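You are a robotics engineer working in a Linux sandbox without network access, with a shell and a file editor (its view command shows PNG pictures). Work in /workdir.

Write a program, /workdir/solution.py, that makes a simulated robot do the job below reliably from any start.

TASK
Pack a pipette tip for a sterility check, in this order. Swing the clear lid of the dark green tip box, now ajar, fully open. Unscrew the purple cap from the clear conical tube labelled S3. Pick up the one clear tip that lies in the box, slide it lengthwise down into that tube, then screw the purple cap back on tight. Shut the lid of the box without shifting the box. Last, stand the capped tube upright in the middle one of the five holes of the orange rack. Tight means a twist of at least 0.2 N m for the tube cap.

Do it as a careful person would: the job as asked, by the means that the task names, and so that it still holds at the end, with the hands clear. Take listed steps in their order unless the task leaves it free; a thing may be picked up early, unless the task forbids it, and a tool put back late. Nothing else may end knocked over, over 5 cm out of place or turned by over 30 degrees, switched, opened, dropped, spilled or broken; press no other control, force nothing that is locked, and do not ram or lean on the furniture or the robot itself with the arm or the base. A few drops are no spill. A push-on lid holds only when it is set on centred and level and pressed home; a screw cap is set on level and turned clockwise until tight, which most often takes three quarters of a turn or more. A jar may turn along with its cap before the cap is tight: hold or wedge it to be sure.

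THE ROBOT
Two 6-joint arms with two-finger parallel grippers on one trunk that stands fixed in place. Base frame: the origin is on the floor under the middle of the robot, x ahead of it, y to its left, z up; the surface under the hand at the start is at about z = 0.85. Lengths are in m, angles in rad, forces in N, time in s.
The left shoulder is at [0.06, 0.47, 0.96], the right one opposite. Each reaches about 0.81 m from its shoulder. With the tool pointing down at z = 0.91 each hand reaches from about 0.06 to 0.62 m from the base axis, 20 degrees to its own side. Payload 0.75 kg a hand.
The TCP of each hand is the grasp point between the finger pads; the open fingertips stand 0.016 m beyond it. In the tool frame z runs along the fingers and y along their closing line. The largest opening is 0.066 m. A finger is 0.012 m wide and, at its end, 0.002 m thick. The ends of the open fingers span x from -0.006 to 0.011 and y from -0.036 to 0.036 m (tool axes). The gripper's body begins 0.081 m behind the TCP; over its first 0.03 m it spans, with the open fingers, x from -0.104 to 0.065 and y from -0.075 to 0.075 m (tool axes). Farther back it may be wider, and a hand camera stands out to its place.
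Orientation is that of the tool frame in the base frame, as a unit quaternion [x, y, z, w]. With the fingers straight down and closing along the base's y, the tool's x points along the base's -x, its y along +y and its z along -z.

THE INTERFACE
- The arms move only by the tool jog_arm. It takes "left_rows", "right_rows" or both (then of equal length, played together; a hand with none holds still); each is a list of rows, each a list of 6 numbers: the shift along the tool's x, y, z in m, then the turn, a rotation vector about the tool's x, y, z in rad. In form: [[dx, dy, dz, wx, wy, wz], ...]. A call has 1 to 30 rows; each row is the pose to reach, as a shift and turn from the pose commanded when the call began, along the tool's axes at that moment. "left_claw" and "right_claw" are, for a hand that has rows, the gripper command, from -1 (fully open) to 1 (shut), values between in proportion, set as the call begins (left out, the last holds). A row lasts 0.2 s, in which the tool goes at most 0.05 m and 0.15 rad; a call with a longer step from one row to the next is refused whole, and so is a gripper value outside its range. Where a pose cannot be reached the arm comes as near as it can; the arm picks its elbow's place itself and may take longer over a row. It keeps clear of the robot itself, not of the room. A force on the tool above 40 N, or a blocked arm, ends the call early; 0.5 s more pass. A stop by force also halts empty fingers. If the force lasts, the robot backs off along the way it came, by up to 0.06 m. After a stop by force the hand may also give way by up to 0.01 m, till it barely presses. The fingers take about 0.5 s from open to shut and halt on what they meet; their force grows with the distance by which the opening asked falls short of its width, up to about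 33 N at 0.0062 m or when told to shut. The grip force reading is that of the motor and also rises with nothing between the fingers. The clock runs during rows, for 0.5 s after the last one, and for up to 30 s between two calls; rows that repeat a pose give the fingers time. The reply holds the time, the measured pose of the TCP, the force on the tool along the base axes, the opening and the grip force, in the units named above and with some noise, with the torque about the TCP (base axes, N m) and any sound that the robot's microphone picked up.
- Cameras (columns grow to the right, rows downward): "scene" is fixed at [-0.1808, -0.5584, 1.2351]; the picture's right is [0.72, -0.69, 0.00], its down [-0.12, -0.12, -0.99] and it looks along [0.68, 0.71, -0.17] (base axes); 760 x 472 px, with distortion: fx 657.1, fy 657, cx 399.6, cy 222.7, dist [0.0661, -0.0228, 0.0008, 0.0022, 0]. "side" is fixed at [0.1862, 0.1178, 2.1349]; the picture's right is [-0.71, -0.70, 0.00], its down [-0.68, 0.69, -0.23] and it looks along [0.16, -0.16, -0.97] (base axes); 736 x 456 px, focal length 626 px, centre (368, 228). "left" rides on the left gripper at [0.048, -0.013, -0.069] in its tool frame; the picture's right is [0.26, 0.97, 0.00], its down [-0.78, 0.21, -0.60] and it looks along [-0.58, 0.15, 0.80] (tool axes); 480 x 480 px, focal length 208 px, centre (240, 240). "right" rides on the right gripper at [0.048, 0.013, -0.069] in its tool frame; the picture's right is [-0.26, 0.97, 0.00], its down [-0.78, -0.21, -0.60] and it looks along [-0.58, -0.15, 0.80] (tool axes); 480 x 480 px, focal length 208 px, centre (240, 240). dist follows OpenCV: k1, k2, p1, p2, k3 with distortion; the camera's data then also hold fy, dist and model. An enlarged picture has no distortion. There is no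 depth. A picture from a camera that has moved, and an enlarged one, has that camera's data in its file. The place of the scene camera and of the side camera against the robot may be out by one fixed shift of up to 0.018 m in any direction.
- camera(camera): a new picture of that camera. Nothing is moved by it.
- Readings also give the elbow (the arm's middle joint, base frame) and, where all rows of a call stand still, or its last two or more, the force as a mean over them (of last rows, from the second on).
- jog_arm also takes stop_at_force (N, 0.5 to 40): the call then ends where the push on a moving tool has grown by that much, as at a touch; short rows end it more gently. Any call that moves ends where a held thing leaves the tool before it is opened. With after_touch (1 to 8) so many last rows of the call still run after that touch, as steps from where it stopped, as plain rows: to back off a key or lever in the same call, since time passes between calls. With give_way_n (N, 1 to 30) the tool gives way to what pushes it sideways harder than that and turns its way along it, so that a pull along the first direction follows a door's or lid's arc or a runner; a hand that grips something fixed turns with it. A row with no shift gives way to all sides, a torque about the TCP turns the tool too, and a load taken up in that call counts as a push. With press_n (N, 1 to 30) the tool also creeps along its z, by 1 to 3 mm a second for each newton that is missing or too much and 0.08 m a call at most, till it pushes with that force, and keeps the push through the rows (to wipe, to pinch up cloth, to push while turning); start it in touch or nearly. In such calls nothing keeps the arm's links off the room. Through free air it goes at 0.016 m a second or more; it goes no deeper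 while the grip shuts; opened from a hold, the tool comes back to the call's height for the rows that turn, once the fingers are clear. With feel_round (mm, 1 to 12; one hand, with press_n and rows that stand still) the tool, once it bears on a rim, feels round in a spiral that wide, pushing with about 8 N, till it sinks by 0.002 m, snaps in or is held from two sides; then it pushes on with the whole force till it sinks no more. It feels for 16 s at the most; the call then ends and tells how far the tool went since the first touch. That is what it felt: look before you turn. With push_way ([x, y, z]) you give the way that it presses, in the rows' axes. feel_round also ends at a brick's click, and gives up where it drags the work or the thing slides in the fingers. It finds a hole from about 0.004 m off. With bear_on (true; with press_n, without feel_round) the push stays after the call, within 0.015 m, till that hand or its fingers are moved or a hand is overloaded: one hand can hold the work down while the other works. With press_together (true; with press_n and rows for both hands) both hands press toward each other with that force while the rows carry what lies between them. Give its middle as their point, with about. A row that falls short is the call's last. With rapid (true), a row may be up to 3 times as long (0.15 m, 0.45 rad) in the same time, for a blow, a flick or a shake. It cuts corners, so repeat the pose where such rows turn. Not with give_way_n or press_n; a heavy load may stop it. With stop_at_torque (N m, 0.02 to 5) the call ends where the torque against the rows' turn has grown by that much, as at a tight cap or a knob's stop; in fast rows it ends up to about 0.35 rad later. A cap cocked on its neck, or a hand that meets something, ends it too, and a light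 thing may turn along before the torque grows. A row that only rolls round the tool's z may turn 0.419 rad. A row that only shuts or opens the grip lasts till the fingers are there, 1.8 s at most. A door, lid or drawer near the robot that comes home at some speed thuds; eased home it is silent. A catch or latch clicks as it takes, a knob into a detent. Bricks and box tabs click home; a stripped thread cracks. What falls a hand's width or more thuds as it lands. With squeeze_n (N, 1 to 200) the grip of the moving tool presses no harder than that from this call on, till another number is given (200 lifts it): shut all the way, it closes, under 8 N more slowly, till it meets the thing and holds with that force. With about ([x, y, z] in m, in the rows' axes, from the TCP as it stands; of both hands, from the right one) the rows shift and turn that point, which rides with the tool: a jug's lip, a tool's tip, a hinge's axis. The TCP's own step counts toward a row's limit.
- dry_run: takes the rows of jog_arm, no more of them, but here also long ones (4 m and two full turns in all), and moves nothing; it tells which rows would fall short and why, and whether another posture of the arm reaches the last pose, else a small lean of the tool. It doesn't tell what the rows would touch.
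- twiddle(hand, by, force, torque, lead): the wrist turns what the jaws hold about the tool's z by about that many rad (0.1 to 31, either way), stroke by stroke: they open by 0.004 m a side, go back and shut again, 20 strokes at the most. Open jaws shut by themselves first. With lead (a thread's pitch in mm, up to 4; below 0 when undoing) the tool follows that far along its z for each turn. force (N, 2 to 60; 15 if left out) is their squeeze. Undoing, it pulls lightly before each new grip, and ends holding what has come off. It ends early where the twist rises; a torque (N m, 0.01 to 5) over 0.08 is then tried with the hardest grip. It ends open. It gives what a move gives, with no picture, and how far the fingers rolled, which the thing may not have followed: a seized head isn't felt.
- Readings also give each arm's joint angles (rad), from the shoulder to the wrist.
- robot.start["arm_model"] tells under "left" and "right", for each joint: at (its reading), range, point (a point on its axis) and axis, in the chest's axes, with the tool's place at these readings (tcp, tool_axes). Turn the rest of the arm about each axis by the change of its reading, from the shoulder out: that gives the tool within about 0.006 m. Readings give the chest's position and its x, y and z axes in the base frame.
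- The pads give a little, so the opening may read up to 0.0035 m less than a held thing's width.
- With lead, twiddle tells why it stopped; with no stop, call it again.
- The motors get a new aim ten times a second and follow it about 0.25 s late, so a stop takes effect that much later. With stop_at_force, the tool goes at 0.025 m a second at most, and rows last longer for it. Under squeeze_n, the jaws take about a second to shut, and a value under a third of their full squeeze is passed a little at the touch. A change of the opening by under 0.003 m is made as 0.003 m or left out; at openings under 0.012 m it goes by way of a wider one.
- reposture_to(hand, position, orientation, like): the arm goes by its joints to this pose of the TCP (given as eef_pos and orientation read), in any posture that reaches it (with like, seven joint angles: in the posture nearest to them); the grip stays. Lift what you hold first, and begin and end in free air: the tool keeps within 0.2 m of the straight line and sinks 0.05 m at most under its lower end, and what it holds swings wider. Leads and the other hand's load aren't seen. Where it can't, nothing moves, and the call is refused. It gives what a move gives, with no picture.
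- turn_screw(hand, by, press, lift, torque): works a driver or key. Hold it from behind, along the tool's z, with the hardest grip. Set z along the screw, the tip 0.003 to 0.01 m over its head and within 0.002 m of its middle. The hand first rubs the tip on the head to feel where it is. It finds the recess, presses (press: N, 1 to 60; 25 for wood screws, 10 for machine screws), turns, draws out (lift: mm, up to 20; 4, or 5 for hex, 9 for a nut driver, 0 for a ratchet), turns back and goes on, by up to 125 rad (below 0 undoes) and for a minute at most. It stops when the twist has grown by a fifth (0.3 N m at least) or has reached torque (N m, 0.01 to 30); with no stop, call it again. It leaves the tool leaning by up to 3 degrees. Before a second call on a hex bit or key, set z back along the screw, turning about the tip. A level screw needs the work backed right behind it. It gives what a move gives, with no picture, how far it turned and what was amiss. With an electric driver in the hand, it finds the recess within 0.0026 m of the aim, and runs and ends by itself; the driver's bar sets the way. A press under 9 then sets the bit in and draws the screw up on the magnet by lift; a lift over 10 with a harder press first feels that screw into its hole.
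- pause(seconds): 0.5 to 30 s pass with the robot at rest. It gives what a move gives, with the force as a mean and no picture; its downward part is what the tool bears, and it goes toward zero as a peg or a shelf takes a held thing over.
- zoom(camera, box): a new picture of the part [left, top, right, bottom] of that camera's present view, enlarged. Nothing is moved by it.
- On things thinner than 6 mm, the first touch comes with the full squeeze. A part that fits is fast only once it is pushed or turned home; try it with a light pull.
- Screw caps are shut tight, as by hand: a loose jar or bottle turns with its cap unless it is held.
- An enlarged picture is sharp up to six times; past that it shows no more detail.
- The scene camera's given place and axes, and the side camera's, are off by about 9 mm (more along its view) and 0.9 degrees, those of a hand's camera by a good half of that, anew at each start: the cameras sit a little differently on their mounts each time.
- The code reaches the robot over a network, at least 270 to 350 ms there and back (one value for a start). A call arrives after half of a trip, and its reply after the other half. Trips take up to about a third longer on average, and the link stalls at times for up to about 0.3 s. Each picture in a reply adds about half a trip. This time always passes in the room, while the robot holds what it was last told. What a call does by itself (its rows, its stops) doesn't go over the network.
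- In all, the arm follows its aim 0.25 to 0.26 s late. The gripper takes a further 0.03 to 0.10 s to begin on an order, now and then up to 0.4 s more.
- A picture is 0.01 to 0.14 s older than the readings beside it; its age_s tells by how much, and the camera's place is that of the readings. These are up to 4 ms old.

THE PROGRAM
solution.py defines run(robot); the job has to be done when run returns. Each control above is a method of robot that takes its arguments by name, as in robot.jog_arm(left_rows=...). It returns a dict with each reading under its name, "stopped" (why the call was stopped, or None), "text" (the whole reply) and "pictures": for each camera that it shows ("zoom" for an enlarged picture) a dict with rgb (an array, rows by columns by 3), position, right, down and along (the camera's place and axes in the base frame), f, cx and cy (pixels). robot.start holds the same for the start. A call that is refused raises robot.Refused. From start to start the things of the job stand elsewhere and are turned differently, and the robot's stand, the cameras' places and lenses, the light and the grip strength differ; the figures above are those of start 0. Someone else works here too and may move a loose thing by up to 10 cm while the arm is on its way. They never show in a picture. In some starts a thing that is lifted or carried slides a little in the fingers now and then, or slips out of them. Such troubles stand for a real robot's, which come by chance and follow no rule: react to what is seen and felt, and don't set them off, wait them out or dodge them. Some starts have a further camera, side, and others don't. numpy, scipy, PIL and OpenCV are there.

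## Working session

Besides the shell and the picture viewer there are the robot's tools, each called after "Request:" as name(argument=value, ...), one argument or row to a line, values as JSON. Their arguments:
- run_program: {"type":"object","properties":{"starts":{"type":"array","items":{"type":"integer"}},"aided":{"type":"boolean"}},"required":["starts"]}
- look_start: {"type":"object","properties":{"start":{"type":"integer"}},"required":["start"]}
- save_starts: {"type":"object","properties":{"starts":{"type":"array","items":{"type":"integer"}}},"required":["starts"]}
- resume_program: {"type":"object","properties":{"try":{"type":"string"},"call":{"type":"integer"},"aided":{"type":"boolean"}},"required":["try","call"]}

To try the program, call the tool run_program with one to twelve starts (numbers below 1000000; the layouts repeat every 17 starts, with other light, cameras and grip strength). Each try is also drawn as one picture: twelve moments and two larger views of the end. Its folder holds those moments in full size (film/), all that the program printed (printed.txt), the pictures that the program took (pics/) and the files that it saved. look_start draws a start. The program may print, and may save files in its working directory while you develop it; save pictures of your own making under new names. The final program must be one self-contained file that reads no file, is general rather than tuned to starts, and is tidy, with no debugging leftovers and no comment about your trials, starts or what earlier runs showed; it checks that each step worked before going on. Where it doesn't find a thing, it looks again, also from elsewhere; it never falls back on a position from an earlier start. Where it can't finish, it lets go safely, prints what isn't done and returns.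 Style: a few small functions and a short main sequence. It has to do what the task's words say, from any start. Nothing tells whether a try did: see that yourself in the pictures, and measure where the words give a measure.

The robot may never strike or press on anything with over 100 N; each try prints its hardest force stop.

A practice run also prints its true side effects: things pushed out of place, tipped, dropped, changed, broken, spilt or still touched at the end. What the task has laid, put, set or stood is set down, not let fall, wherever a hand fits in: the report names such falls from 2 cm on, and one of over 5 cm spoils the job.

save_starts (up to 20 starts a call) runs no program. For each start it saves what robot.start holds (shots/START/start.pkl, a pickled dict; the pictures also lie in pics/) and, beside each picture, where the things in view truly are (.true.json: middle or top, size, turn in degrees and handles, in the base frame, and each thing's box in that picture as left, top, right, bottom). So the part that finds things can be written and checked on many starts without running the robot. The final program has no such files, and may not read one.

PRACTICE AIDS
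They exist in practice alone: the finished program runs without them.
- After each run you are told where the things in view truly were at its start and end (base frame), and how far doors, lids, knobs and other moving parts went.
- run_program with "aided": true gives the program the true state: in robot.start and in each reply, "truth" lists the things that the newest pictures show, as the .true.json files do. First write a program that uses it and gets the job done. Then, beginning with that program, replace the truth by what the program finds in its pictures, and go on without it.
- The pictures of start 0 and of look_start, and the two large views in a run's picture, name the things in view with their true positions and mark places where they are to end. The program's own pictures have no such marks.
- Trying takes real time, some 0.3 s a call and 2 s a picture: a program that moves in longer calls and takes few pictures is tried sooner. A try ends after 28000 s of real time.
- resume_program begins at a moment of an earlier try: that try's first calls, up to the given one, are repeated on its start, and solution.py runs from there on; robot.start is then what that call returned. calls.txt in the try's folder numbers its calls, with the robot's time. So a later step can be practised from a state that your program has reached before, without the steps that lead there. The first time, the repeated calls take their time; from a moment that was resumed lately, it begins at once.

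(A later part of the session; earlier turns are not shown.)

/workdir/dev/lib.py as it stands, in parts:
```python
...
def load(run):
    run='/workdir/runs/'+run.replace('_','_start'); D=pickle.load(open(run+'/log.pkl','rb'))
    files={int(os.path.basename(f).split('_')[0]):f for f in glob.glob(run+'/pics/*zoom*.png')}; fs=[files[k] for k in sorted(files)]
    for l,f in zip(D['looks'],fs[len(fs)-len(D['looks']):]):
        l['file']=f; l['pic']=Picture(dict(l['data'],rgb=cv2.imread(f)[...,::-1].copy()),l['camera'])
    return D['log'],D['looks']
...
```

Request:
run_program(
  starts=[453696,707949,685612,358006,965111,288427,784607,165672,784694,265396,300795,787999],
)

```text
start 453696: the program ran to its end; ended at 680 s after 355 calls; force stops 0; side effects: none; picture: runs/035_start453696/film.png
truly, at the start (base frame, m): tip box lid middle [0.437, -0.15, 0.972], turned to 29.8 degrees (shut 0.0, open 115.0); sample tube middle [0.369, -0.018, 0.906], turned -97.0 degrees; fresh pipette tip middle [0.399, -0.194, 0.943], turned 8.0 degrees; tube rack hole 3 top [0.463, 0.11, 0.854], turned -90.0 degrees; tube cap middle [0.369, -0.018, 0.96], turned -97.0 degrees; tip box middle [0.42, -0.15, 0.895], turned -90.0 degrees; sample pot cap middle [0.569, -0.096, 0.901], turned -90.0 degrees; sample pot middle [0.569, -0.096, 0.877], turned -90.0 degrees; dispensing stand middle [0.41, 0.725, 0.98], turned -90.0 degrees; hand pipette middle [0.59, -0.45, 0.985], turned -90.0 degrees; glass vial middle [0.62, -0.011, 0.943], turned -77.0 degrees; glass vial middle [0.62, 0.005, 0.943], turned -64.0 degrees; glass vial middle [0.62, 0.021, 0.943], turned -101.0 degrees; tube rack middle [0.463, 0.11, 0.877], turned -90.0 degrees; glass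 vial middle [0.62, 0.037, 0.943], turned -88.0 degrees; glass vial middle [0.62, 0.053, 0.943], turned -75.0 degrees
truly, at the end (base frame, m): tip box lid middle [0.42, -0.151, 0.95], turned to -0.0 degrees (shut 0.0, open 115.0); sample tube middle [0.461, 0.109, 0.91], turned -139.0 degrees; fresh pipette tip middle [0.461, 0.113, 0.904], turned 13.0 degrees; tube rack hole 3 top [0.463, 0.11, 0.854], turned -90.0 degrees; pipette plunger middle [0.59, -0.45, 1.096], slid to -0.0 (shut 0.0, open 0.014); hand pipette middle [0.59, -0.45, 0.985], turned -90.0 degrees; tip box middle [0.421, -0.151, 0.895], turned -91.0 degrees; tube cap middle [0.461, 0.109, 0.964], turned -18.0 degrees; pipette stand middle [0.59, -0.45, 0.959], turned -90.0 degrees
truly, parts that move: tip box lid turns from 0 (shut) to 115 (open) degrees: 29.8 at the start, -0 to 115 on the way, -0 at the end; pipette plunger slides from 0 (shut) to 14 (open) mm: -0 at the start, -0 to -0 on the way, -0 at the end

start 707949: the program ran to its end; ended at 654 s after 348 calls; force stops 0; side effects: none; picture: runs/035_start707949/film.png
truly, at the start (base frame, m): tip box lid middle [0.487, -0.15, 0.972], turned to 29.8 degrees (shut 0.0, open 115.0); sample tube middle [0.325, -0.061, 0.906], turned 28.0 degrees; fresh pipette tip middle [0.449, -0.194, 0.943], turned 8.0 degrees; tube rack hole 3 top [0.513, 0.11, 0.854], turned -90.0 degrees; tube cap middle [0.325, -0.061, 0.96], turned 28.0 degrees; tip box middle [0.47, -0.15, 0.895], turned -90.0 degrees; pipette plunger middle [0.64, -0.45, 1.096], slid to -0.0 (shut 0.0, open 0.014); hand pipette middle [0.64, -0.45, 0.985], turned -90.0 degrees; dispensing stand middle [0.46, 0.725, 0.98], turned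 -90.0 degrees; sample pot cap middle [0.619, -0.096, 0.901], turned -90.0 degrees
truly, at the end (base frame, m): tip box lid middle [0.47, -0.149, 0.95], turned to -0.0 degrees (shut 0.0, open 115.0); sample tube middle [0.514, 0.11, 0.91], turned 17.0 degrees; fresh pipette tip middle [0.511, 0.108, 0.904], turned 2.0 degrees; tube rack hole 3 top [0.513, 0.11, 0.854], turned -90.0 degrees; pipette plunger middle [0.64, -0.45, 1.096], slid to -0.0 (shut 0.0, open 0.014); hand pipette middle [0.64, -0.45, 0.985], turned -90.0 degrees; tube cap middle [0.514, 0.11, 0.964], turned 135.0 degrees; tip box middle [0.47, -0.149, 0.895], turned -90.0 degrees
truly, parts that move: tip box lid turns from 0 (shut) to 115 (open) degrees: 29.8 at the start, -0 to 115 on the way, -0 at the end; pipette plunger slides from 0 (shut) to 14 (open) mm: -0 at the start, -0 to -0 on the way, -0 at the end; tip drawer slides from 0 (shut) to 380 (open) mm: 0 at the start, 0 to 0 on the way, 0 at the end

start 685612: the program ran to its end; ended at 665 s after 347 calls; force stops 0; side effects: none; picture: runs/035_start685612/film.png
truly, at the start (base frame, m): tip box lid middle [0.437, -0.15, 0.972], turned to 29.8 degrees (shut 0.0, open 115.0); sample tube middle [0.46, -0.037, 0.906], turned 147.0 degrees; fresh pipette tip middle [0.399, -0.194, 0.943], turned 8.0 degrees; tube rack hole 3 top [0.463, 0.11, 0.854], turned -90.0 degrees; tip box middle [0.42, -0.15, 0.895], turned -90.0 degrees; tube cap middle [0.46, -0.037, 0.96], turned 147.0 degrees; pipette plunger middle [0.59, -0.45, 1.096], slid to -0.0 (shut 0.0, open 0.014); sample pot cap middle [0.569, -0.096, 0.901], turned -90.0 degrees; dispensing stand middle [0.41, 0.725, 0.98], turned -90.0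 degrees; hand pipette middle [0.59, -0.45, 0.985], turned -90.0 degrees; sample pot middle [0.569, -0.096, 0.877], turned -90.0 degrees; glass vial middle [0.62, -0.011, 0.943], turned -77.0 degrees
truly, at the end (base frame, m): tip box lid middle [0.419, -0.15, 0.95], turned to -0.0 degrees (shut 0.0, open 115.0); sample tube middle [0.462, 0.109, 0.91], turned 144.0 degrees; fresh pipette tip middle [0.46, 0.108, 0.904], turned 45.0 degrees; tube rack hole 3 top [0.463, 0.11, 0.854], turned -90.0 degrees; pipette plunger middle [0.59, -0.45, 1.096], slid to -0.0 (shut 0.0, open 0.014); hand pipette middle [0.59, -0.45, 0.985], turned -90.0 degrees; tip box middle [0.42, -0.15, 0.895], turned -90.0 degrees; tube cap middle [0.462, 0.109, 0.964], turned -103.0 degrees; pipette stand middle [0.59, -0.45, 0.959], turned -90.0 degrees
truly, parts that move: tip box lid turns from 0 (shut) to 115 (open) degrees: 29.8 at the start, -0 to 115 on the way, -0 at the end; pipette plunger slides from 0 (shut) to 14 (open) mm: -0 at the start, -0 to -0 on the way, -0 at the end; tip drawer slides from 0 (shut) to 380 (open) mm: 0 at the start, 0 to 0 on the way, 0 at the end

start 358006: the program ran to its end; ended at 677 s after 369 calls; force stops 0; side effects: none; picture: runs/035_start358006/film.png
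truly, at the start (base frame, m): tip box lid middle [0.437, -0.2, 0.972], turned to 29.8 degrees (shut 0.0, open 115.0); sample tube middle [0.306, -0.045, 0.906], turned 123.0 degrees; fresh pipette tip middle [0.399, -0.244, 0.943], turned 8.0 degrees; tip box middle [0.42, -0.2, 0.895], turned -90.0 degrees; tube cap middle [0.306, -0.045, 0.96], turned 123.0 degrees; pipette plunger middle [0.59, -0.5, 1.096], slid to -0.0 (shut 0.0, open 0.014); dispensing stand middle [0.41, 0.675, 0.98], turned -90.0 degrees; hand pipette middle [0.59, -0.5, 0.985], turned -90.0 degrees; sample pot cap middle [0.569, -0.146, 0.901], turned -90.0 degrees; sample pot middle [0.569, -0.146, 0.877], turned -90.0 degrees; pipette stand middle [0.59, -0.5, 0.959], turned -90.0 degrees; glass vial middle [0.62, -0.061, 0.943], turned -77.0 degrees; carboy cap middle [0.705, 0.667, 1.034], turned -90.0 degrees
truly, at the end (base frame, m): tip box lid middle [0.42, -0.2, 0.95], turned to -0.0 degrees (shut 0.0, open 115.0); sample tube middle [0.462, 0.061, 0.91], turned 137.0 degrees; fresh pipette tip middle [0.46, 0.06, 0.904], turned 41.0 degrees; tube rack hole 3 top [0.463, 0.06, 0.854], turned -90.0 degrees; pipette plunger middle [0.59, -0.5, 1.096], slid to -0.0 (shut 0.0, open 0.014); tip box middle [0.421, -0.2, 0.895], turned -90.0 degrees; hand pipette middle [0.59, -0.5, 0.985], turned -90.0 degrees; dispensing stand middle [0.41, 0.675, 0.98], turned -90.0 degrees; pipette stand middle [0.59, -0.5, 0.959], turned -90.0 degrees; tube cap middle [0.462, 0.061, 0.964], turned -117.0 degrees
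truly, parts that move: tip box lid turns from 0 (shut) to 115 (open) degrees: 29.8 at the start, -0 to 115 on the way, -0 at the end; pipette plunger slides from 0 (shut) to 14 (open) mm: -0 at the start, -0 to -0 on the way, -0 at the end

start 965111: the program ran to its end; ended at 642 s after 353 calls; force stops 0; side effects: none; picture: runs/035_start965111/film.png
truly, at the start (base frame, m): tip box lid middle [0.437, -0.2, 0.972], turned to 29.8 degrees (shut 0.0, open 115.0); sample tube middle [0.322, -0.029, 0.906], turned -161.0 degrees; fresh pipette tip middle [0.399, -0.244, 0.943], turned 8.0 degrees; tube rack hole 3 top [0.463, 0.06, 0.854], turned -90.0 degrees; tip box middle [0.42, -0.2, 0.895], turned -90.0 degrees; tube cap middle [0.322, -0.029, 0.96], turned -161.0 degrees; pipette plunger middle [0.59, -0.5, 1.096], slid to -0.0 (shut 0.0, open 0.014); dispensing stand middle [0.41, 0.675, 0.98], turned -90.0 degrees; hand pipette middle [0.59, -0.5, 0.985], turned -90.0 degrees; sample pot cap middle [0.569, -0.146, 0.901], turned -90.0 degrees; sample pot middle [0.569, -0.146, 0.877], turned -90.0 degrees; glass vial middle [0.62, -0.061, 0.943], turned -77.0 degrees; pipette stand middle [0.59, -0.5, 0.959], turned -90.0 degrees; glass vial middle [0.62, -0.045, 0.943], turned -64.0 degrees; carboy cap middle [0.705, 0.667, 1.034], turned -90.0 degrees
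truly, at the end (base frame, m): tip box lid middle [0.419, -0.2, 0.95], turned to -0.0 degrees (shut 0.0, open 115.0); sample tube middle [0.464, 0.061, 0.91], turned -148.0 degrees; fresh pipette tip middle [0.463, 0.064, 0.904], turned 41.0 degrees; tube rack hole 3 top [0.463, 0.06, 0.854], turned -90.0 degrees; pipette plunger middle [0.59, -0.5, 1.096], slid to -0.0 (shut 0.0, open 0.014); hand pipette middle [0.59, -0.5, 0.985], turned -90.0 degrees; tip box middle [0.42, -0.2, 0.895], turned -91.0 degrees; tube cap middle [0.464, 0.061, 0.964], turned -41.0 degrees; pipette stand middle [0.59, -0.5, 0.959], turned -90.0 degrees; dispensing stand middle [0.41, 0.675, 0.98], turned -90.0 degrees
truly, parts that move: tip box lid turns from 0 (shut) to 115 (open) degrees: 29.8 at the start, -0 to 115 on the way, -0 at the end; pipette plunger slides from 0 (shut) to 14 (open) mm: -0 at the start, -0 to -0 on the way, -0 at the end

start 288427: the program ran to its end; ended at 685 s after 373 calls; force stops 0; side effects: none; picture: runs/035_start288427/film.png
truly, at the start (base frame, m): tip box lid middle [0.487, -0.15, 0.972], turned to 29.8 degrees (shut 0.0, open 115.0); sample tube middle [0.378, -0.077, 0.906], turned 87.0 degrees; fresh pipette tip middle [0.449, -0.194, 0.943], turned 8.0 degrees; tube cap middle [0.378, -0.077, 0.96], turned 87.0 degrees; tip box middle [0.47, -0.15, 0.895], turned -90.0 degrees; dispensing stand middle [0.46, 0.725, 0.98], turned -90.0 degrees; sample pot cap middle [0.619, -0.096, 0.901], turned -90.0 degrees; pipette plunger middle [0.64, -0.45, 1.096], slid to -0.0 (shut 0.0, open 0.014)
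truly, at the end (base frame, m): tip box lid middle [0.469, -0.151, 0.95], turned to -0.0 degrees (shut 0.0, open 115.0); sample tube middle [0.512, 0.11, 0.91], turned 101.0 degrees; fresh pipette tip middle [0.509, 0.11, 0.904], turned 39.0 degrees; tube rack hole 3 top [0.513, 0.11, 0.854], turned -90.0 degrees; pipette plunger middle [0.64, -0.45, 1.096], slid to -0.0 (shut 0.0, open 0.014); hand pipette middle [0.64, -0.45, 0.985], turned -90.0 degrees; tip box middle [0.469, -0.151, 0.895], turned -91.0 degrees; tube cap middle [0.512, 0.11, 0.964], turned -144.0 degrees
truly, parts that move: tip box lid turns from 0 (shut) to 115 (open) degrees: 29.8 at the start, -0 to 115 on the way, -0 at the end; pipette plunger slides from 0 (shut) to 14 (open) mm: -0 at the start, -0 to -0 on the way, -0 at the end; tip drawer slides from 0 (shut) to 380 (open) mm: 0 at the start, 0 to 0 on the way, 0 at the end

start 784607: the program ran to its end; ended at 658 s after 353 calls; force stops 0; side effects: none; picture: runs/035_start784607/film.png
truly, at the start (base frame, m): tip box lid middle [0.437, -0.15, 0.972], turned to 29.8 degrees (shut 0.0, open 115.0); sample tube middle [0.274, -0.096, 0.906], turned 168.0 degrees; fresh pipette tip middle [0.399, -0.194, 0.943], turned 8.0 degrees; tube rack hole 3 top [0.463, 0.11, 0.854], turned -90.0 degrees; tube cap middle [0.274, -0.096, 0.96], turned 168.0 degrees; tip box middle [0.42, -0.15, 0.895], turned -90.0 degrees; dispensing stand middle [0.41, 0.725, 0.98], turned -90.0 degrees; pipette plunger middle [0.59, -0.45, 1.096], slid to -0.0 (shut 0.0, open 0.014); sample pot cap middle [0.569, -0.096, 0.901], turned -90.0 degrees; hand pipette middle [0.59, -0.45, 0.985], turned -90.0 degrees;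 sample pot middle [0.569, -0.096, 0.877], turned -90.0 degrees
truly, at the end (base frame, m): tip box lid middle [0.42, -0.15, 0.95], turned to -0.0 degrees (shut 0.0, open 115.0); sample tube middle [0.463, 0.11, 0.91], turned 177.0 degrees; fresh pipette tip middle [0.464, 0.108, 0.904], turned 45.0 degrees; tube rack hole 3 top [0.463, 0.11, 0.854], turned -90.0 degrees; pipette plunger middle [0.59, -0.45, 1.096], slid to -0.0 (shut 0.0, open 0.014); hand pipette middle [0.59, -0.45, 0.985], turned -90.0 degrees; tip box middle [0.421, -0.15, 0.895], turned -91.0 degrees; tube cap middle [0.463, 0.11, 0.964], turned -64.0 degrees; pipette stand middle [0.59, -0.45, 0.959], turned -90.0 degrees
truly, parts that move: tip box lid turns from 0 (shut) to 115 (open) degrees: 29.8 at the start, -0 to 115 on the way, -0 at the end; pipette plunger slides from 0 (shut) to 14 (open) mm: -0 at the start, -0 to -0 on the way, -0 at the end; tip drawer slides from 0 (shut) to 380 (open) mm: 0 at the start, 0 to 0 on the way, 0 at the end

start 165672: the program ran to its end; ended at 642 s after 340 calls; force stops 0; side effects: none; picture: runs/035_start165672/film.png
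truly, at the start (base frame, m): tip box lid middle [0.437, -0.15, 0.972], turned to 29.8 degrees (shut 0.0, open 115.0); sample tube middle [0.296, -0.028, 0.906], turned 105.0 degrees; fresh pipette tip middle [0.399, -0.194, 0.943], turned 8.0 degrees; tube rack hole 3 top [0.463, 0.11, 0.854], turned -90.0 degrees; tube cap middle [0.296, -0.028, 0.96], turned 105.0 degrees; tip box middle [0.42, -0.15, 0.895], turned -90.0 degrees; tube rack middle [0.463, 0.11, 0.877], turned -90.0 degrees; sample pot cap middle [0.569, -0.096, 0.901], turned -90.0 degrees; glass vial middle [0.62, 0.07, 0.943], turned -62.0 degrees; glass vial middle [0.62, 0.086, 0.943], turned -99.0 degrees; glass vial middle [0.62, 0.054, 0.943], turned -75.0 degrees; glass vial middle [0.62, 0.037, 0.943], turned -88.0 degrees; hand pipette middle [0.59, -0.45, 0.985], turned -90.0 degrees; glass vial middle [0.62, 0.118, 0.943], turned -73.0 degrees; glass vial middle [0.62, 0.021, 0.943], turned -101.0 degrees; glass vial middle [0.62, 0.005, 0.943], turned -64.0 degrees
truly, at the end (base frame, m): tip box lid middle [0.419, -0.15, 0.95], turned to -0.0 degrees (shut 0.0, open 115.0); sample tube middle [0.464, 0.109, 0.91], turned 47.0 degrees; fresh pipette tip middle [0.462, 0.106, 0.904], turned -24.0 degrees; tube rack hole 3 top [0.463, 0.11, 0.854], turned -90.0 degrees; pipette plunger middle [0.59, -0.45, 1.096], slid to -0.0 (shut 0.0, open 0.014); hand pipette middle [0.59, -0.45, 0.985], turned -90.0 degrees; tip box middle [0.42, -0.15, 0.895], turned -90.0 degrees; tube cap middle [0.464, 0.109, 0.964], turned 166.0 degrees; pipette stand middle [0.59, -0.45, 0.959], turned -90.0 degrees
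truly, parts that move: tip box lid turns from 0 (shut) to 115 (open) degrees: 29.8 at the start, -0 to 115 on the way, -0 at the end; pipette plunger slides from 0 (shut) to 14 (open) mm: -0 at the start, -0 to -0 on the way, -0 at the end

start 784694: the program ran to its end; ended at 664 s after 354 calls; force stops 0; side effects: none; picture: runs/035_start784694/film.png
truly, at the start (base frame, m): tip box lid middle [0.437, -0.15, 0.972], turned to 29.8 degrees (shut 0.0, open 115.0); sample tube middle [0.37, 0.057, 0.906], turned -26.0 degrees; fresh pipette tip middle [0.399, -0.194, 0.943], turned 8.0 degrees; tube rack hole 3 top [0.463, 0.11, 0.854], turned -90.0 degrees; tube cap middle [0.37, 0.057, 0.96], turned -26.0 degrees; tip box middle [0.42, -0.15, 0.895], turned -90.0 degrees; tube rack middle [0.463, 0.11, 0.877], turned -90.0 degrees; sample pot cap middle [0.569, -0.096, 0.901], turned -90.0 degrees; pipette plunger middle [0.59, -0.45, 1.096], slid to -0.0 (shut 0.0, open 0.014); glass vial middle [0.62, 0.086, 0.943], turned -99.0 degrees; glass vial middle [0.62, 0.102, 0.943], turned -86.0 degrees; glass vial middle [0.62, 0.07, 0.943], turned -62.0 degrees; glass vial middle [0.62, 0.118, 0.943], turned -73.0 degrees; glass vial middle [0.62, 0.053, 0.943], turned -75.0 degrees; glass vial middle [0.62, 0.134, 0.943], turned -110.0 degrees; glass vial middle [0.62, 0.037, 0.943], turned -88.0 degrees
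truly, at the end (base frame, m): tip box lid middle [0.418, -0.149, 0.95], turned to -0.0 degrees (shut 0.0, open 115.0); sample tube middle [0.463, 0.11, 0.91], turned -97.0 degrees; fresh pipette tip middle [0.465, 0.112, 0.904], turned -21.0 degrees; tube rack hole 3 top [0.463, 0.11, 0.854], turned -90.0 degrees; pipette plunger middle [0.59, -0.45, 1.096], slid to -0.0 (shut 0.0, open 0.014); hand pipette middle [0.59, -0.45, 0.985], turned -90.0 degrees; tip box middle [0.419, -0.149, 0.895], turned -91.0 degrees; tube cap middle [0.463, 0.11, 0.964], turned 29.0 degrees; pipette stand middle [0.59, -0.45, 0.959], turned -90.0 degrees
truly, parts that move: tip box lid turns from 0 (shut) to 115 (open) degrees: 29.8 at the start, -0 to 115 on the way, -0 at the end; pipette plunger slides from 0 (shut) to 14 (open) mm: -0 at the start, -0 to -0 on the way, -0 at the end

start 265396: the program ran to its end; ended at 632 s after 347 calls; force stops 0; side effects: none; picture: runs/035_start265396/film.png
truly, at the start (base frame, m): tip box lid middle [0.437, -0.15, 0.972], turned to 29.8 degrees (shut 0.0, open 115.0); sample tube middle [0.327, -0.05, 0.906], turned -64.0 degrees; fresh pipette tip middle [0.399, -0.194, 0.943], turned 8.0 degrees; tube rack hole 3 top [0.463, 0.11, 0.854], turned -90.0 degrees; tube cap middle [0.327, -0.05, 0.96], turned -64.0 degrees; tip box middle [0.42, -0.15, 0.895], turned -90.0 degrees; pipette plunger middle [0.59, -0.45, 1.096], slid to -0.0 (shut 0.0, open 0.014); dispensing stand middle [0.41, 0.725, 0.98], turned -90.0 degrees; sample pot cap middle [0.569, -0.096, 0.901], turned -90.0 degrees; hand pipette middle [0.59, -0.45, 0.985], turned -90.0 degrees; sample pot middle [0.569, -0.096, 0.877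], turned -90.0 degrees
truly, at the end (base frame, m): tip box lid middle [0.42, -0.15, 0.95], turned to -0.0 degrees (shut 0.0, open 115.0); sample tube middle [0.463, 0.11, 0.91], turned -38.0 degrees; fresh pipette tip middle [0.461, 0.114, 0.904], turned 59.0 degrees; tube rack hole 3 top [0.463, 0.11, 0.854], turned -90.0 degrees; pipette plunger middle [0.59, -0.45, 1.096], slid to -0.0 (shut 0.0, open 0.014); hand pipette middle [0.59, -0.45, 0.985], turned -90.0 degrees; tube cap middle [0.463, 0.11, 0.965], turned 89.0 degrees; tip box middle [0.421, -0.15, 0.895], turned -91.0 degrees; pipette stand middle [0.59, -0.45, 0.959], turned -90.0 degrees; tube rack middle [0.463, 0.11, 0.877], turned -90.0 degrees
truly, parts that move: tip box lid turns from 0 (shut) to 115 (open) degrees: 29.8 at the start, -0 to 115 on the way, -0 at the end; pipette plunger slides from 0 (shut) to 14 (open) mm: -0 at the start, -0 to -0 on the way, -0 at the end; tip drawer slides from 0 (shut) to 380 (open) mm: 0 at the start, 0 to 0 on the way, 0 at the end

start 300795: the program ran to its end; ended at 688 s after 372 calls; force stops 0; side effects: none; picture: runs/035_start300795/film.png
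truly, at the start (base frame, m): tip box lid middle [0.537, -0.05, 0.972], turned to 29.8 degrees (shut 0.0, open 115.0); sample tube middle [0.397, 0.027, 0.906], turned 141.0 degrees; fresh pipette tip middle [0.499, -0.094, 0.943], turned 8.0 degrees; tube rack hole 3 top [0.563, 0.21, 0.854], turned -90.0 degrees; tube cap middle [0.397, 0.027, 0.96], turned 141.0 degrees; tip box middle [0.52, -0.05, 0.895], turned -90.0 degrees; tube rack middle [0.563, 0.21, 0.877], turned -90.0 degrees
truly, at the end (base frame, m): tip box lid middle [0.52, -0.05, 0.95], turned to -0.0 degrees (shut 0.0, open 115.0); sample tube middle [0.563, 0.211, 0.91], turned 129.0 degrees; fresh pipette tip middle [0.562, 0.214, 0.904], turned 4.0 degrees; tube rack hole 3 top [0.563, 0.21, 0.854], turned -90.0 degrees; tube cap middle [0.563, 0.211, 0.964], turned -120.0 degrees; pipette plunger middle [0.69, -0.35, 1.096], slid to -0.0 (shut 0.0, open 0.014); tube rack middle [0.563, 0.21, 0.877], turned -90.0 degrees; hand pipette middle [0.69, -0.35, 0.985], turned -90.0 degrees
truly, parts that move: tip box lid turns from 0 (shut) to 115 (open) degrees: 29.8 at the start, -0 to 115 on the way, -0 at the end; pipette plunger slides from 0 (shut) to 14 (open) mm: -0 at the start, -0 to -0 on the way, -0 at the end; tip drawer slides from 0 (shut) to 380 (open) mm: 0 at the start, 0 to 0 on the way, 0 at the end; tube drawer slides from 0 (shut) to 380 (open) mm: 0 at the start, 0 to 0 on the way, 0 at the end

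start 787999: the program ran to its end; ended at 616 s after 339 calls; force stops 0; side effects: none; picture: runs/035_start787999/film.png
truly, at the start (base frame, m): tip box lid middle [0.437, -0.2, 0.972], turned to 29.8 degrees (shut 0.0, open 115.0); sample tube middle [0.279, -0.025, 0.906], turned -41.0 degrees; fresh pipette tip middle [0.399, -0.244, 0.943], turned 8.0 degrees; tube rack hole 3 top [0.463, 0.06, 0.854], turned -90.0 degrees; tip box middle [0.42, -0.2, 0.895], turned -90.0 degrees; tube cap middle [0.279, -0.025, 0.96], turned -41.0 degrees; pipette plunger middle [0.59, -0.5, 1.096], slid to -0.0 (shut 0.0, open 0.014); dispensing stand middle [0.41, 0.675, 0.98], turned -90.0 degrees; hand pipette middle [0.59, -0.5, 0.985], turned -90.0 degrees; sample pot cap middle [0.569, -0.146, 0.901], turned -90.0 degrees; sample pot middle [0.569, -0.146, 0.877], turned -90.0 degrees; pipette stand middle [0.59, -0.5, 0.959], turned -90.0 degrees; glass vial middle [0.62, -0.061, 0.943], turned -77.0 degrees
truly, at the end (base frame, m): tip box lid middle [0.419, -0.201, 0.95], turned to -0.0 degrees (shut 0.0, open 115.0); sample tube middle [0.461, 0.06, 0.91], turned -36.0 degrees; fresh pipette tip middle [0.462, 0.063, 0.904], turned 45.0 degrees; tube rack hole 3 top [0.463, 0.06, 0.854], turned -90.0 degrees; pipette plunger middle [0.59, -0.5, 1.096], slid to -0.0 (shut 0.0, open 0.014); hand pipette middle [0.59, -0.5, 0.985], turned -90.0 degrees; tip box middle [0.419, -0.201, 0.895], turned -91.0 degrees; dispensing stand middle [0.41, 0.675, 0.98], turned -90.0 degrees; tube cap middle [0.461, 0.06, 0.964], turned 81.0 degrees; pipette stand middle [0.59, -0.5, 0.959], turned -90.0 degrees
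truly, parts that move: tip box lid turns from 0 (shut) to 115 (open) degrees: 29.8 at the start, -0 to 115 on the way, -0 at the end; pipette plunger slides from 0 (shut) to 14 (open) mm: -0 at the start, -0 to -0 on the way, -0 at the end
```

```bash
cd /workdir; for d in runs/035_*; do echo "$d: $(cat $d/printed.txt | tr '\n' '|')"; done; ls runs/035_start265396; head -c 1500 runs/035_start265396/calls.txt; echo; wc runs/035_start265396/calls.txt
```

```text
runs/035_start165672: 
runs/035_start265396: 
runs/035_start288427: 
runs/035_start300795: 
runs/035_start358006: 
runs/035_start453696: 
runs/035_start685612: 
runs/035_start707949: 
runs/035_start784607: 
runs/035_start784694: 
runs/035_start787999: 
runs/035_start965111: 
calls.txt
film
film.png
pics
printed.txt
solution.py
1 1.3 s reposture_to
2 2.3 s jog_arm
3 2.6 s zoom
4 3.1 s zoom
5 4.9 s reposture_to
6 6.0 s jog_arm
7 6.2 s zoom
8 8.2 s reposture_to
9 9.2 s jog_arm
10 9.5 s zoom
11 12.6 s reposture_to
12 13.6 s jog_arm
13 13.9 s zoom
14 15.8 s reposture_to
15 16.8 s jog_arm
16 17.1 s zoom
17 19.9 s reposture_to
18 20.9 s jog_arm
19 21.2 s zoom
20 23.7 s reposture_to
21 27.8 s reposture_to
22 29.0 s reposture_to
23 30.0 s jog_arm
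24 30.3 s zoom
25 33.0 s reposture_to
26 34.0 s jog_arm
27 34.3 s zoom
28 37.5 s reposture_to
29 38.6 s jog_arm
30 38.9 s zoom
31 41.6 s reposture_to
32 42.6 s jog_arm
33 44.6 s reposture_to
34 45.7 s jog_arm
35 46.0 s zoom
36 49.3 s reposture_to
37 50.3 s jog_arm
38 50.6 s zoom
39 52.6 s reposture_to
40 54.6 s reposture_to
41 55.8 s reposture_to
42 56.9 s jog_arm
43 57.2 s zoom
44 59.3 s reposture_to
45 61.0 s reposture_to
46 62.0 s jog_arm
47 62.3 s zoom
48 64.5 s reposture_to
49 68.5 s reposture_to
50 69.7 s reposture_to
51 70.7 s jog_arm
52 71.0 s zoom
53 73.2 s reposture_to
54 75.2 s reposture_to
55 76.2 s reposture_to
56 77.5 s jog_arm
57 77.8 s zoom
58 79.2 s zoom
59 79.7 s zoom
60 82.0 s reposture_to
61 83.0 s jog_arm
62 84.7 s reposture_to
63 85.7 s jog_arm
64 86.0 s zoom
65 87.9 s reposture_to
66 88.9 s jog_arm
67 89.2 s zoom
68 92.3 s jog_arm
69 95.4 s reposture_to
70 96.7 s reposture_to
71 97.7 s jog_arm
72 99.3 s jog_arm
73 101.6 s jog_arm
74 108.4 s jog_arm
75 110.7 s jog_arm
76 113.1 s jog_arm
77 115.3 s jog_arm
78 116.5 s reposture_to
79 119.4 s rep
 343 1372 6963 runs/035_start265396/calls.txt
```

View /workdir/runs/035_start265396/film.png

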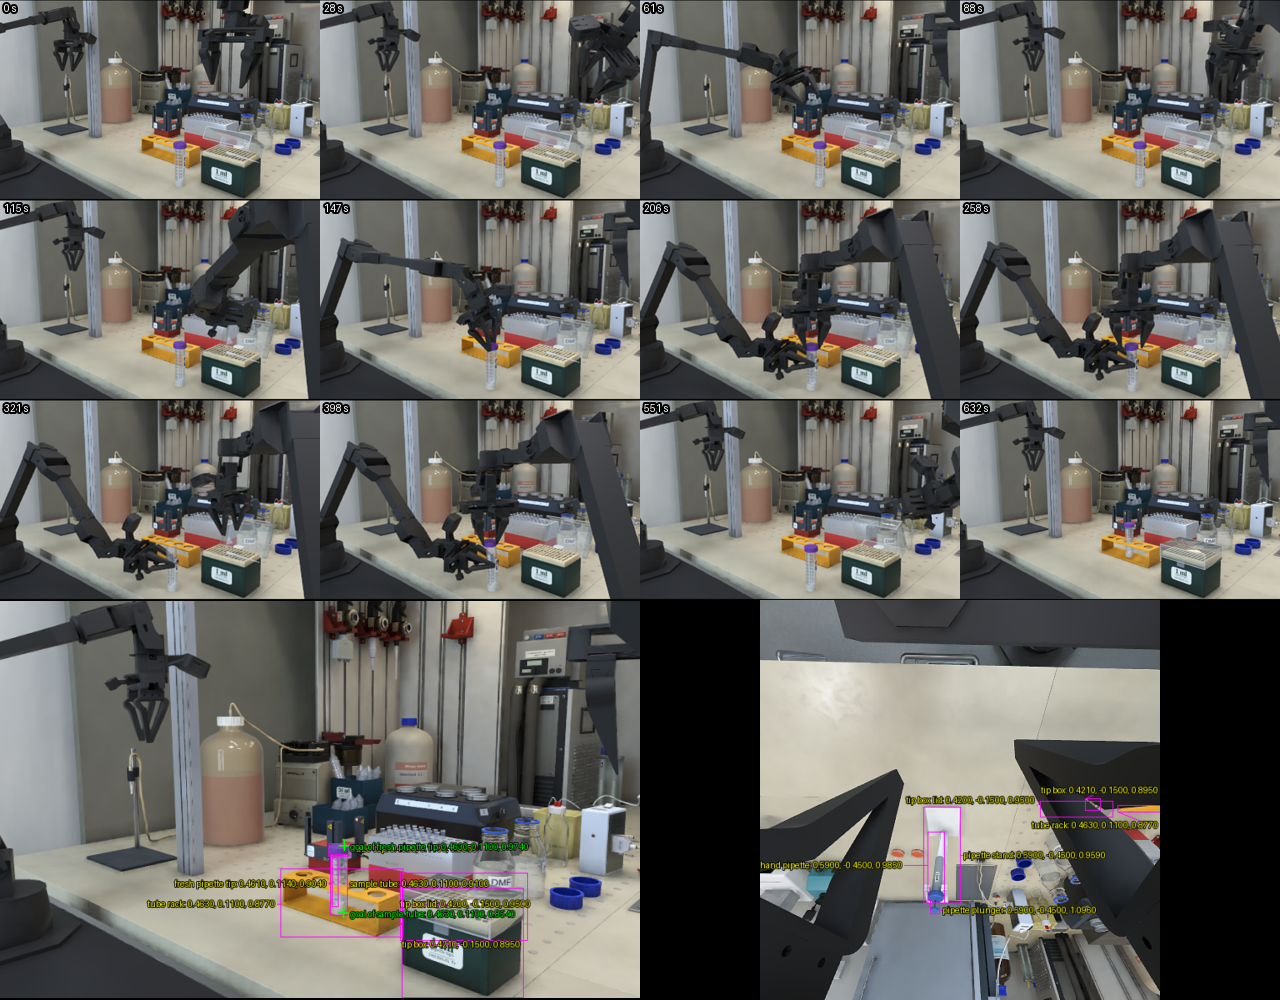

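```bash
cd /workdir && ls; ls dev; cat dev/wrap.py; cat dev/x5.py; grep -n "DEV" src/*.py | head -30; ls -d runs/*/log.pkl | tail -30
```

```text
__pycache__
b.sh
dev
mont.py
old
pics
runs
shots
solution.py
src
start0
summ.py
v
a1.py
a10.py
a11.py
a2.py
a3.py
a4.py
a5.py
a6.py
a7.py
a8.py
a9.py
an.py
base.py
dist.py
e1.py
e2.py
e3.py
e4.py
lib.py
lk.py
mv.py
t1.py
t10.py
t11.py
t12.py
t13.py
t14.py
t15.py
t16.py
t17.py
t18.py
t19.py
t2.py
t20.py
t21.py
t22.py
t23.py
t24.py
t25.py
t26.py
t27.py
t28.py
t29.py
t3.py
t30.py
t31.py
t32.py
t33.py
t34.py
t35.py
t36.py
t37.py
t38.py
t39.py
t4.py
t40.py
t41.py
t42.py
t43.py
t44.py
t45.py
t5.py
t6.py
t7.py
t8.py
t9.py
tr.py
vis.py
wrap.py
x1.py
x10.py
x11.py
x2.py
x3.py
x4.py
x5.py
x6.py
x7.py
x8.py
x9.py
# ================= development hooks
import pickle, glob, time, traceback
np.set_printoptions(precision=4, suppress=True, linewidth=170)
MAIN=('tip box','tip box lid','sample tube','tube cap','fresh pipette tip','tube rack')
class Spy:
    def __init__(s, robot):
        s.r=robot; s.start=robot.start; s.Refused=robot.Refused; s.n=0; s.log=[]; s.looks=[]; s.last=robot.start; s.truth={}; s.take(robot.start)
    def take(s,r):
        for t in r.get('truth',[]): s.truth[t['name']]=t
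    def __getattr__(s,name):
        def f(**k):
            try: r=getattr(s.r,name)(**k)
            except s.Refused as e: s.log.append((s.n,'refused',k,dict(why=str(e)))); raise
            s.n+=1; s.take(r)
            if 'left_eef_pos' in r: s.last=r
            s.log.append((s.n,name,k,dict({a:b for a,b in r.items() if a not in('pictures','truth')},truth={t['name']:t for t in r.get('truth',[]) if t['name'] in MAIN})))
            ex=[x.strip() for x in r['text'].replace(';','\n').split('\n') if x and not x.startswith(('left','right','chest','clock'))]; ex=[x for x in ex if 'joints allow' not in x and 'stops so far' not in x]
            if ex and name!='zoom' and ex!=['heard: click']: print('  #%d'%s.n,'; '.join(ex)[:200])
            return r
        return f
_look=Arm.look
def look(self,*a,**k):
    p=_look(self,*a,**k); S=self.robot
    S.looks.append(dict(n=S.n,side=self.side,data={a:b for a,b in p.data.items() if a!='rgb'},camera=p.camera,tool=self.pose,joints=self.joints,errors=self.errors,opening=self.opening,truth=dict(S.truth),tag=[f.name for f in traceback.extract_stack()[-5:-1]],job={k:v for k,v in vars(JOB).items() if not isinstance(v,(Arm,Spy))},other=self.other.pose))
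    return p
Arm.look=look
_follow=Arm.follow
def follow(self,poses,**k):
    q0=self.joints; s0=self.trim; r=_follow(self,poses,**k); g=self.solve(poses[-1],self.joints)
    self.robot.log.append((self.robot.n,'follow',{},dict(side=self.side,q0=q0,sag=s0,goal=g,q=self.joints,rows=len(poses),miss=(self.pose[:3,3]-poses[-1][:3,3])*1000,prev=self.solve(poses[-2],g) if len(poses)>1 else q0)))
    return r
Arm.follow=follow
_fit=fit_errors
def fit_errors(arm,views,box,known):
    e,b,m=_fit(arm,views,box,known)
    if len(views)>=6 and m.max()>1.5: print('  cal',arm.side,m.round(1))
    return e,b,m
def T(name,key='centre'): return JOB.left.robot.truth.get(name,{}).get(key)
def key_of(r): return (round(r['clock'],1),tuple(r['left_eef_pos']),tuple(r['right_eef_pos']))
def checkpoint(name):
    S=JOB.left.robot; r=S.pause(seconds=0.5); JOB.left.read(r); JOB.right.read(r)
    st={k:({a:b for a,b in vars(v).items() if a not in('robot','other')} if isinstance(v,Arm) else v) for k,v in vars(JOB).items() if k!='robot'}
    pickle.dump(dict(key=key_of(r),name=name,state=st,n=S.n),open('ck_%s.pkl'%name,'wb'))
    print('=%d'%S.n,end=' ')
def drive(robot,steps):
    global JOB
    S=Spy(robot); first=0
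    if robot.start['clock']>0:
        def gap(c): k=key_of(robot.start); return abs(c['key'][0]-k[0])*0.001+np.abs(np.subtract(c['key'][1:],k[1:])).max()
        c=min((pickle.load(open(f,'rb')) for f in sorted(glob.glob('/workdir/runs/*/ck_*.pkl'))[::-1]),key=gap); print('resume',c['name'],gap(c))
        JOB=Job.__new__(Job); JOB.robot=S; S.n=c['n']
        for k,v in c['state'].items():
            if k in('left','right'): a=Arm.__new__(Arm); vars(a).update(v); a.robot=S; v=a
            setattr(JOB,k,v)
        JOB.left.other,JOB.right.other=JOB.right,JOB.left
        first=[f.__name__ for f in steps].index(c['name'])+1
    else: JOB=Job(S)
    try:
        for f in steps[first:]:
            if not attempt(JOB,f): print('GAVE UP',f.__name__); give_up(JOB); break
            checkpoint(f.__name__)
    except Exception: traceback.print_exc(file=__import__('sys').stdout)
    finally: pickle.dump(dict(log=S.log,looks=S.looks),open('log.pkl','wb'))
def run(robot): drive(robot,STEPS)
src/3_see.py:173:    LID_DEBUG.append(score)  # DEV
src/3_see.py:203:        DEBUG.append((share, scatter))  # DEV
src/3_see.py:254:    DEBUG.append(score)  # DEV
src/3_see.py:285:        DEBUG.append(np.percentile(abs(fit.fun), 75))  # DEV
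src/3_see.py:291:DEBUG=[]; LID_DEBUG=[]  # DEV
src/5_find.py:120:    print("box again", ((job.box - box)[:3, 3] * 1000).round(1))  # DEV
src/7_tube.py:33:        print("clings", end=" ")  # DEV
src/7_tube.py:159:            print("depth", tries, ((apply(arm.pose, foot) - hole) * 1000).round(1))  # DEV
src/7_tube.py:190:        print("rack", np.round(DEBUG[-1], 2), ((rack[:3, 3] + UP * IN_RACK - job.cap) * 1000).round(1))  # DEV
src/7_tube.py:271:        print("poke", ((arm.pose - aim)[:3, 3] * 1000).round(1), end=" ")  # DEV
src/7_tube.py:276:        print("shift", shift if shift is None else (shift[:2] * 1000).round(1), end=" ")  # DEV
src/7_tube.py:297:            print("tight", part, np.round(twists[-4:], 2))  # DEV
src/7_tube.py:377:    print("swing", np.degrees(swing), end=" ")  # DEV
runs/025_start447/log.pkl
runs/025_start448/log.pkl
runs/025_start449/log.pkl
runs/025_start456/log.pkl
runs/025_start473/log.pkl
runs/026_start402/log.pkl
runs/026_start450/log.pkl
runs/026_start451/log.pkl
runs/026_start452/log.pkl
runs/026_start454/log.pkl
runs/026_start455/log.pkl
runs/026_start457/log.pkl
runs/026_start458/log.pkl
runs/026_start460/log.pkl
runs/026_start462/log.pkl
runs/027_start454/log.pkl
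runs/027_start474/log.pkl
runs/027_start475/log.pkl
runs/027_start476/log.pkl
runs/027_start477/log.pkl
runs/027_start478/log.pkl
runs/027_start479/log.pkl
runs/027_start480/log.pkl
runs/028_start476/log.pkl
runs/028_start479/log.pkl
runs/028_start481/log.pkl
runs/028_start482/log.pkl
runs/028_start483/log.pkl
runs/031_start247317/log.pkl
runs/031_start643983/log.pkl
```

```bash
cd /workdir && grep -h -o "tight.*" runs/027_*/printed.txt runs/028_*/printed.txt | head -20; python - <<'P'
import pickle,numpy as np
for d in ['027_start474','027_start477','027_start480']:
    L=pickle.load(open(f'runs/{d}/log.pkl','rb'))['log']
    print(d)
    rows=[(n,k,r) for n,name,k,r in L if name=='jog_arm' and 'right_rows' in k]
    out=[]
    for n,k,r in rows:
        w=k['right_rows'][-1][5]
        if abs(w)>0.4 and abs(w)<0.8 and r['right_opening']<0.037 and r['left_opening']<0.03:
            out.append((n,round(w,2),r['right_torque'][2],r['left_torque'][2],r['right_eef_pos'][2]))
    for o in out: print('   ',o)
P
sed -n 215,275p runs/035_start265396/calls.txt | tr '\n' ';'
```

```text
tight 11 [-0.01  0.02  0.22  0.42]
tight 11 [ 0.02 -0.05  0.27  0.46]
tight 11 [0.06 0.03 0.27 0.34]
tight 11 [0.04 0.04 0.25 0.52]
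tight 12 [-0.02  0.26  0.32  0.46]
tight 12 [0.04 0.22 0.3  0.42]
tight 11 [0.09 0.08 0.26 0.46]
tight 11 [0.04 0.01 0.26 0.32]
tight 12 [0.04 0.26 0.29 0.39]
tight 11 [0.05 0.01 0.22 0.44]
tight 11 [0.08 0.03 0.32 0.43]
tight 12 [0.02 0.21 0.24 0.38]
tight 12 [-0.    0.26  0.3   0.38]
027_start474
    (138, np.float64(-0.7), -0.15, 0.04, 0.9744)
    (139, np.float64(-0.69), -0.14, 0.06, 0.9746)
    (140, np.float64(-0.7), -0.12, 0.0, 0.9749)
    (141, np.float64(-0.7), -0.1, -0.04, 0.9752)
    (146, np.float64(-0.7), -0.1, -0.06, 0.9738)
    (147, np.float64(-0.7), -0.01, 0.03, 0.9742)
    (148, np.float64(-0.7), -0.08, -0.04, 0.9743)
    (149, np.float64(-0.7), -0.1, -0.02, 0.9748)
    (156, np.float64(-0.7), -0.05, 0.09, 0.9767)
    (157, np.float64(-0.7), -0.02, 0.06, 0.9768)
    (158, np.float64(-0.7), -0.03, 0.04, 0.9771)
    (159, np.float64(-0.7), 0.0, 0.02, 0.9771)
    (247, np.float64(0.56), 0.05, -0.07, 0.9745)
    (248, np.float64(0.56), 0.06, -0.04, 0.9741)
    (249, np.float64(0.56), 0.05, 0.04, 0.9737)
    (250, np.float64(0.56), -0.05, -0.06, 0.9734)
    (251, np.float64(0.56), -0.03, -0.14, 0.973)
    (258, np.float64(0.56), 0.1, 0.04, 0.975)
    (259, np.float64(0.56), 0.06, -0.09, 0.975)
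    (260, np.float64(0.56), 0.1, 0.08, 0.9743)
    (261, np.float64(0.56), 0.12, 0.08, 0.974)
    (262, np.float64(0.56), -0.07, 0.03, 0.9738)
    (269, np.float64(0.56), 0.35, -0.19, 0.974)
    (270, np.float64(0.54), 0.53, -0.4, 0.9739)
027_start477
    (115, np.float64(-0.7), -0.28, 0.16, 0.9695)
    (116, np.float64(-0.69), -0.1, 0.04, 0.9699)
    (117, np.float64(-0.7), -0.1, 0.03, 0.9703)
    (118, np.float64(-0.7), -0.1, 0.08, 0.9708)
    (124, np.float64(-0.7), -0.09, 0.0, 0.9718)
    (125, np.float64(-0.7), -0.04, 0.0, 0.9723)
    (126, np.float64(-0.7), -0.11, 0.04, 0.9727)
    (127, np.float64(-0.7), -0.11, 0.0, 0.9728)
    (134, np.float64(-0.7), -0.03, 0.0, 0.9723)
    (135, np.float64(-0.7), -0.01, 0.05, 0.9726)
    (136, np.float64(-0.7), -0.03, 0.01, 0.9725)
    (137, np.float64(-0.7), -0.03, 0.05, 0.973)
    (224, np.float64(0.56), -0.02, -0.04, 0.9724)
    (225, np.float64(0.56), 0.11, -0.04, 0.972)
    (226, np.float64(0.56), 0.04, -0.01, 0.9716)
    (227, np.float64(0.56), 0.0, 0.06, 0.9714)
    (228, np.float64(0.56), 0.03, 0.02, 0.971)
    (234, np.float64(0.56), 0.08, 0.01, 0.9697)
    (235, np.float64(0.56), 0.01, -0.05, 0.9689)
    (236, np.float64(0.56), 0.12, 0.02, 0.9686)
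    (237, np.float64(0.56), 0.09, -0.1, 0.9684)
    (238, np.float64(0.56), -0.07, -0.02, 0.968)
    (243, np.float64(0.56), 0.35, -0.17, 0.9715)
    (244, np.float64(0.55), 0.37, -0.26, 0.9709)
    (245, np.float64(0.55), 0.55, -0.38, 0.9709)
027_start480
    (141, np.float64(-0.7), -0.07, 0.05, 0.9707)
    (142, np.float64(-0.7), -0.1, -0.06, 0.971)
    (143, np.float64(-0.7), -0.07, -0.01, 0.9717)
    (144, np.float64(-0.7), -0.11, -0.06, 0.9721)
    (150, np.float64(-0.7), -0.12, -0.02, 0.9726)
    (151, np.float64(-0.7), -0.09, 0.01, 0.9729)
    (152, np.float64(-0.7), -0.09, -0.04, 0.9733)
    (153, np.float64(-0.7), -0.03, 0.01, 0.9737)
    (158, np.float64(-0.7), 0.0, 0.02, 0.9737)
    (159, np.float64(-0.7), 0.01, 0.03, 0.9737)
    (160, np.float64(-0.7), 0.06, 0.04, 0.9736)
    (161, np.float64(-0.7), 0.01, 0.01, 0.9738)
    (246, np.float64(0.56), -0.05, -0.02, 0.9727)
    (247, np.float64(0.56), 0.07, 0.04, 0.9726)
    (248, np.float64(0.56), 0.03, -0.04, 0.9722)
    (249, np.float64(0.56), 0.05, -0.07, 0.9718)
    (250, np.float64(0.56), 0.02, -0.02, 0.9714)
    (256, np.float64(0.56), 0.1, 0.06, 0.9703)
    (257, np.float64(0.56), 0.06, -0.05, 0.9699)
    (258, np.float64(0.56), 0.01, 0.03, 0.9695)
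    (259, np.float64(0.56), 0.04, -0.03, 0.9692)
    (260, np.float64(0.56), 0.02, 0.0, 0.9689)
    (266, np.float64(0.56), 0.3, -0.21, 0.97)
    (267, np.float64(0.55), 0.39, -0.26, 0.9697)
215 373.7 s jog_arm;216 374.0 s zoom;217 376.4 s jog_arm;218 378.4 s jog_arm;219 380.4 s jog_arm;220 382.6 s jog_arm;221 386.0 s jog_arm;222 390.3 s jog_arm;223 391.9 s jog_arm;224 393.5 s jog_arm;225 395.7 s jog_arm;226 396.0 s zoom;227 398.0 s jog_arm;228 399.6 s jog_arm;229 401.3 s jog_arm;230 402.9 s jog_arm;231 405.1 s jog_arm;232 407.5 s jog_arm;233 409.9 s jog_arm;234 412.3 s jog_arm;235 414.8 s jog_arm;236 417.2 s jog_arm;237 419.4 s jog_arm;238 426.2 s jog_arm;239 428.6 s jog_arm;240 430.2 s jog_arm;241 432.6 s jog_arm;242 435.1 s jog_arm;243 437.5 s jog_arm;244 439.9 s jog_arm;245 442.3 s jog_arm;246 444.7 s jog_arm;247 446.9 s jog_arm;248 453.8 s jog_arm;249 456.2 s jog_arm;250 457.8 s jog_arm;251 460.0 s jog_arm;252 462.4 s jog_arm;253 464.6 s jog_arm;254 464.9 s zoom;255 467.1 s jog_arm;256 469.5 s jog_arm;257 471.7 s jog_arm;258 472.8 s reposture_to;259 474.8 s reposture_to;260 475.8 s jog_arm;261 477.4 s jog_arm;262 479.6 s jog_arm;263 481.8 s jog_arm;264 484.0 s jog_arm;265 485.5 s reposture_to;266 489.8 s reposture_to;267 490.8 s jog_arm;268 492.5 s reposture_to;269 493.5 s jog_arm;270 493.8 s zoom;271 496.7 s jog_arm;272 499.3 s reposture_to;273 500.4 s reposture_to;274 501.5 s jog_arm;275 503.5 s jog_arm;
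```

```bash
cd /workdir && cat > solution.py <<'P'
def run(robot):
    r = robot.start
    print("at the end of tightening", r["right_torque"][2], r["left_torque"][2], r["right_opening"], r["left_opening"])
    r = robot.pause(seconds=1)
    print("pause", r["right_torque"][2], r["left_torque"][2])
    for k in range(22):
        r = robot.jog_arm(right_rows=[[0, 0, 0, 0, 0, -0.04]] * 2)
        print(k, "right", r["right_torque"][2], "left", r["left_torque"][2], "wrist", r["right_joint angles"][6])
P
```

```text
(no output)
```

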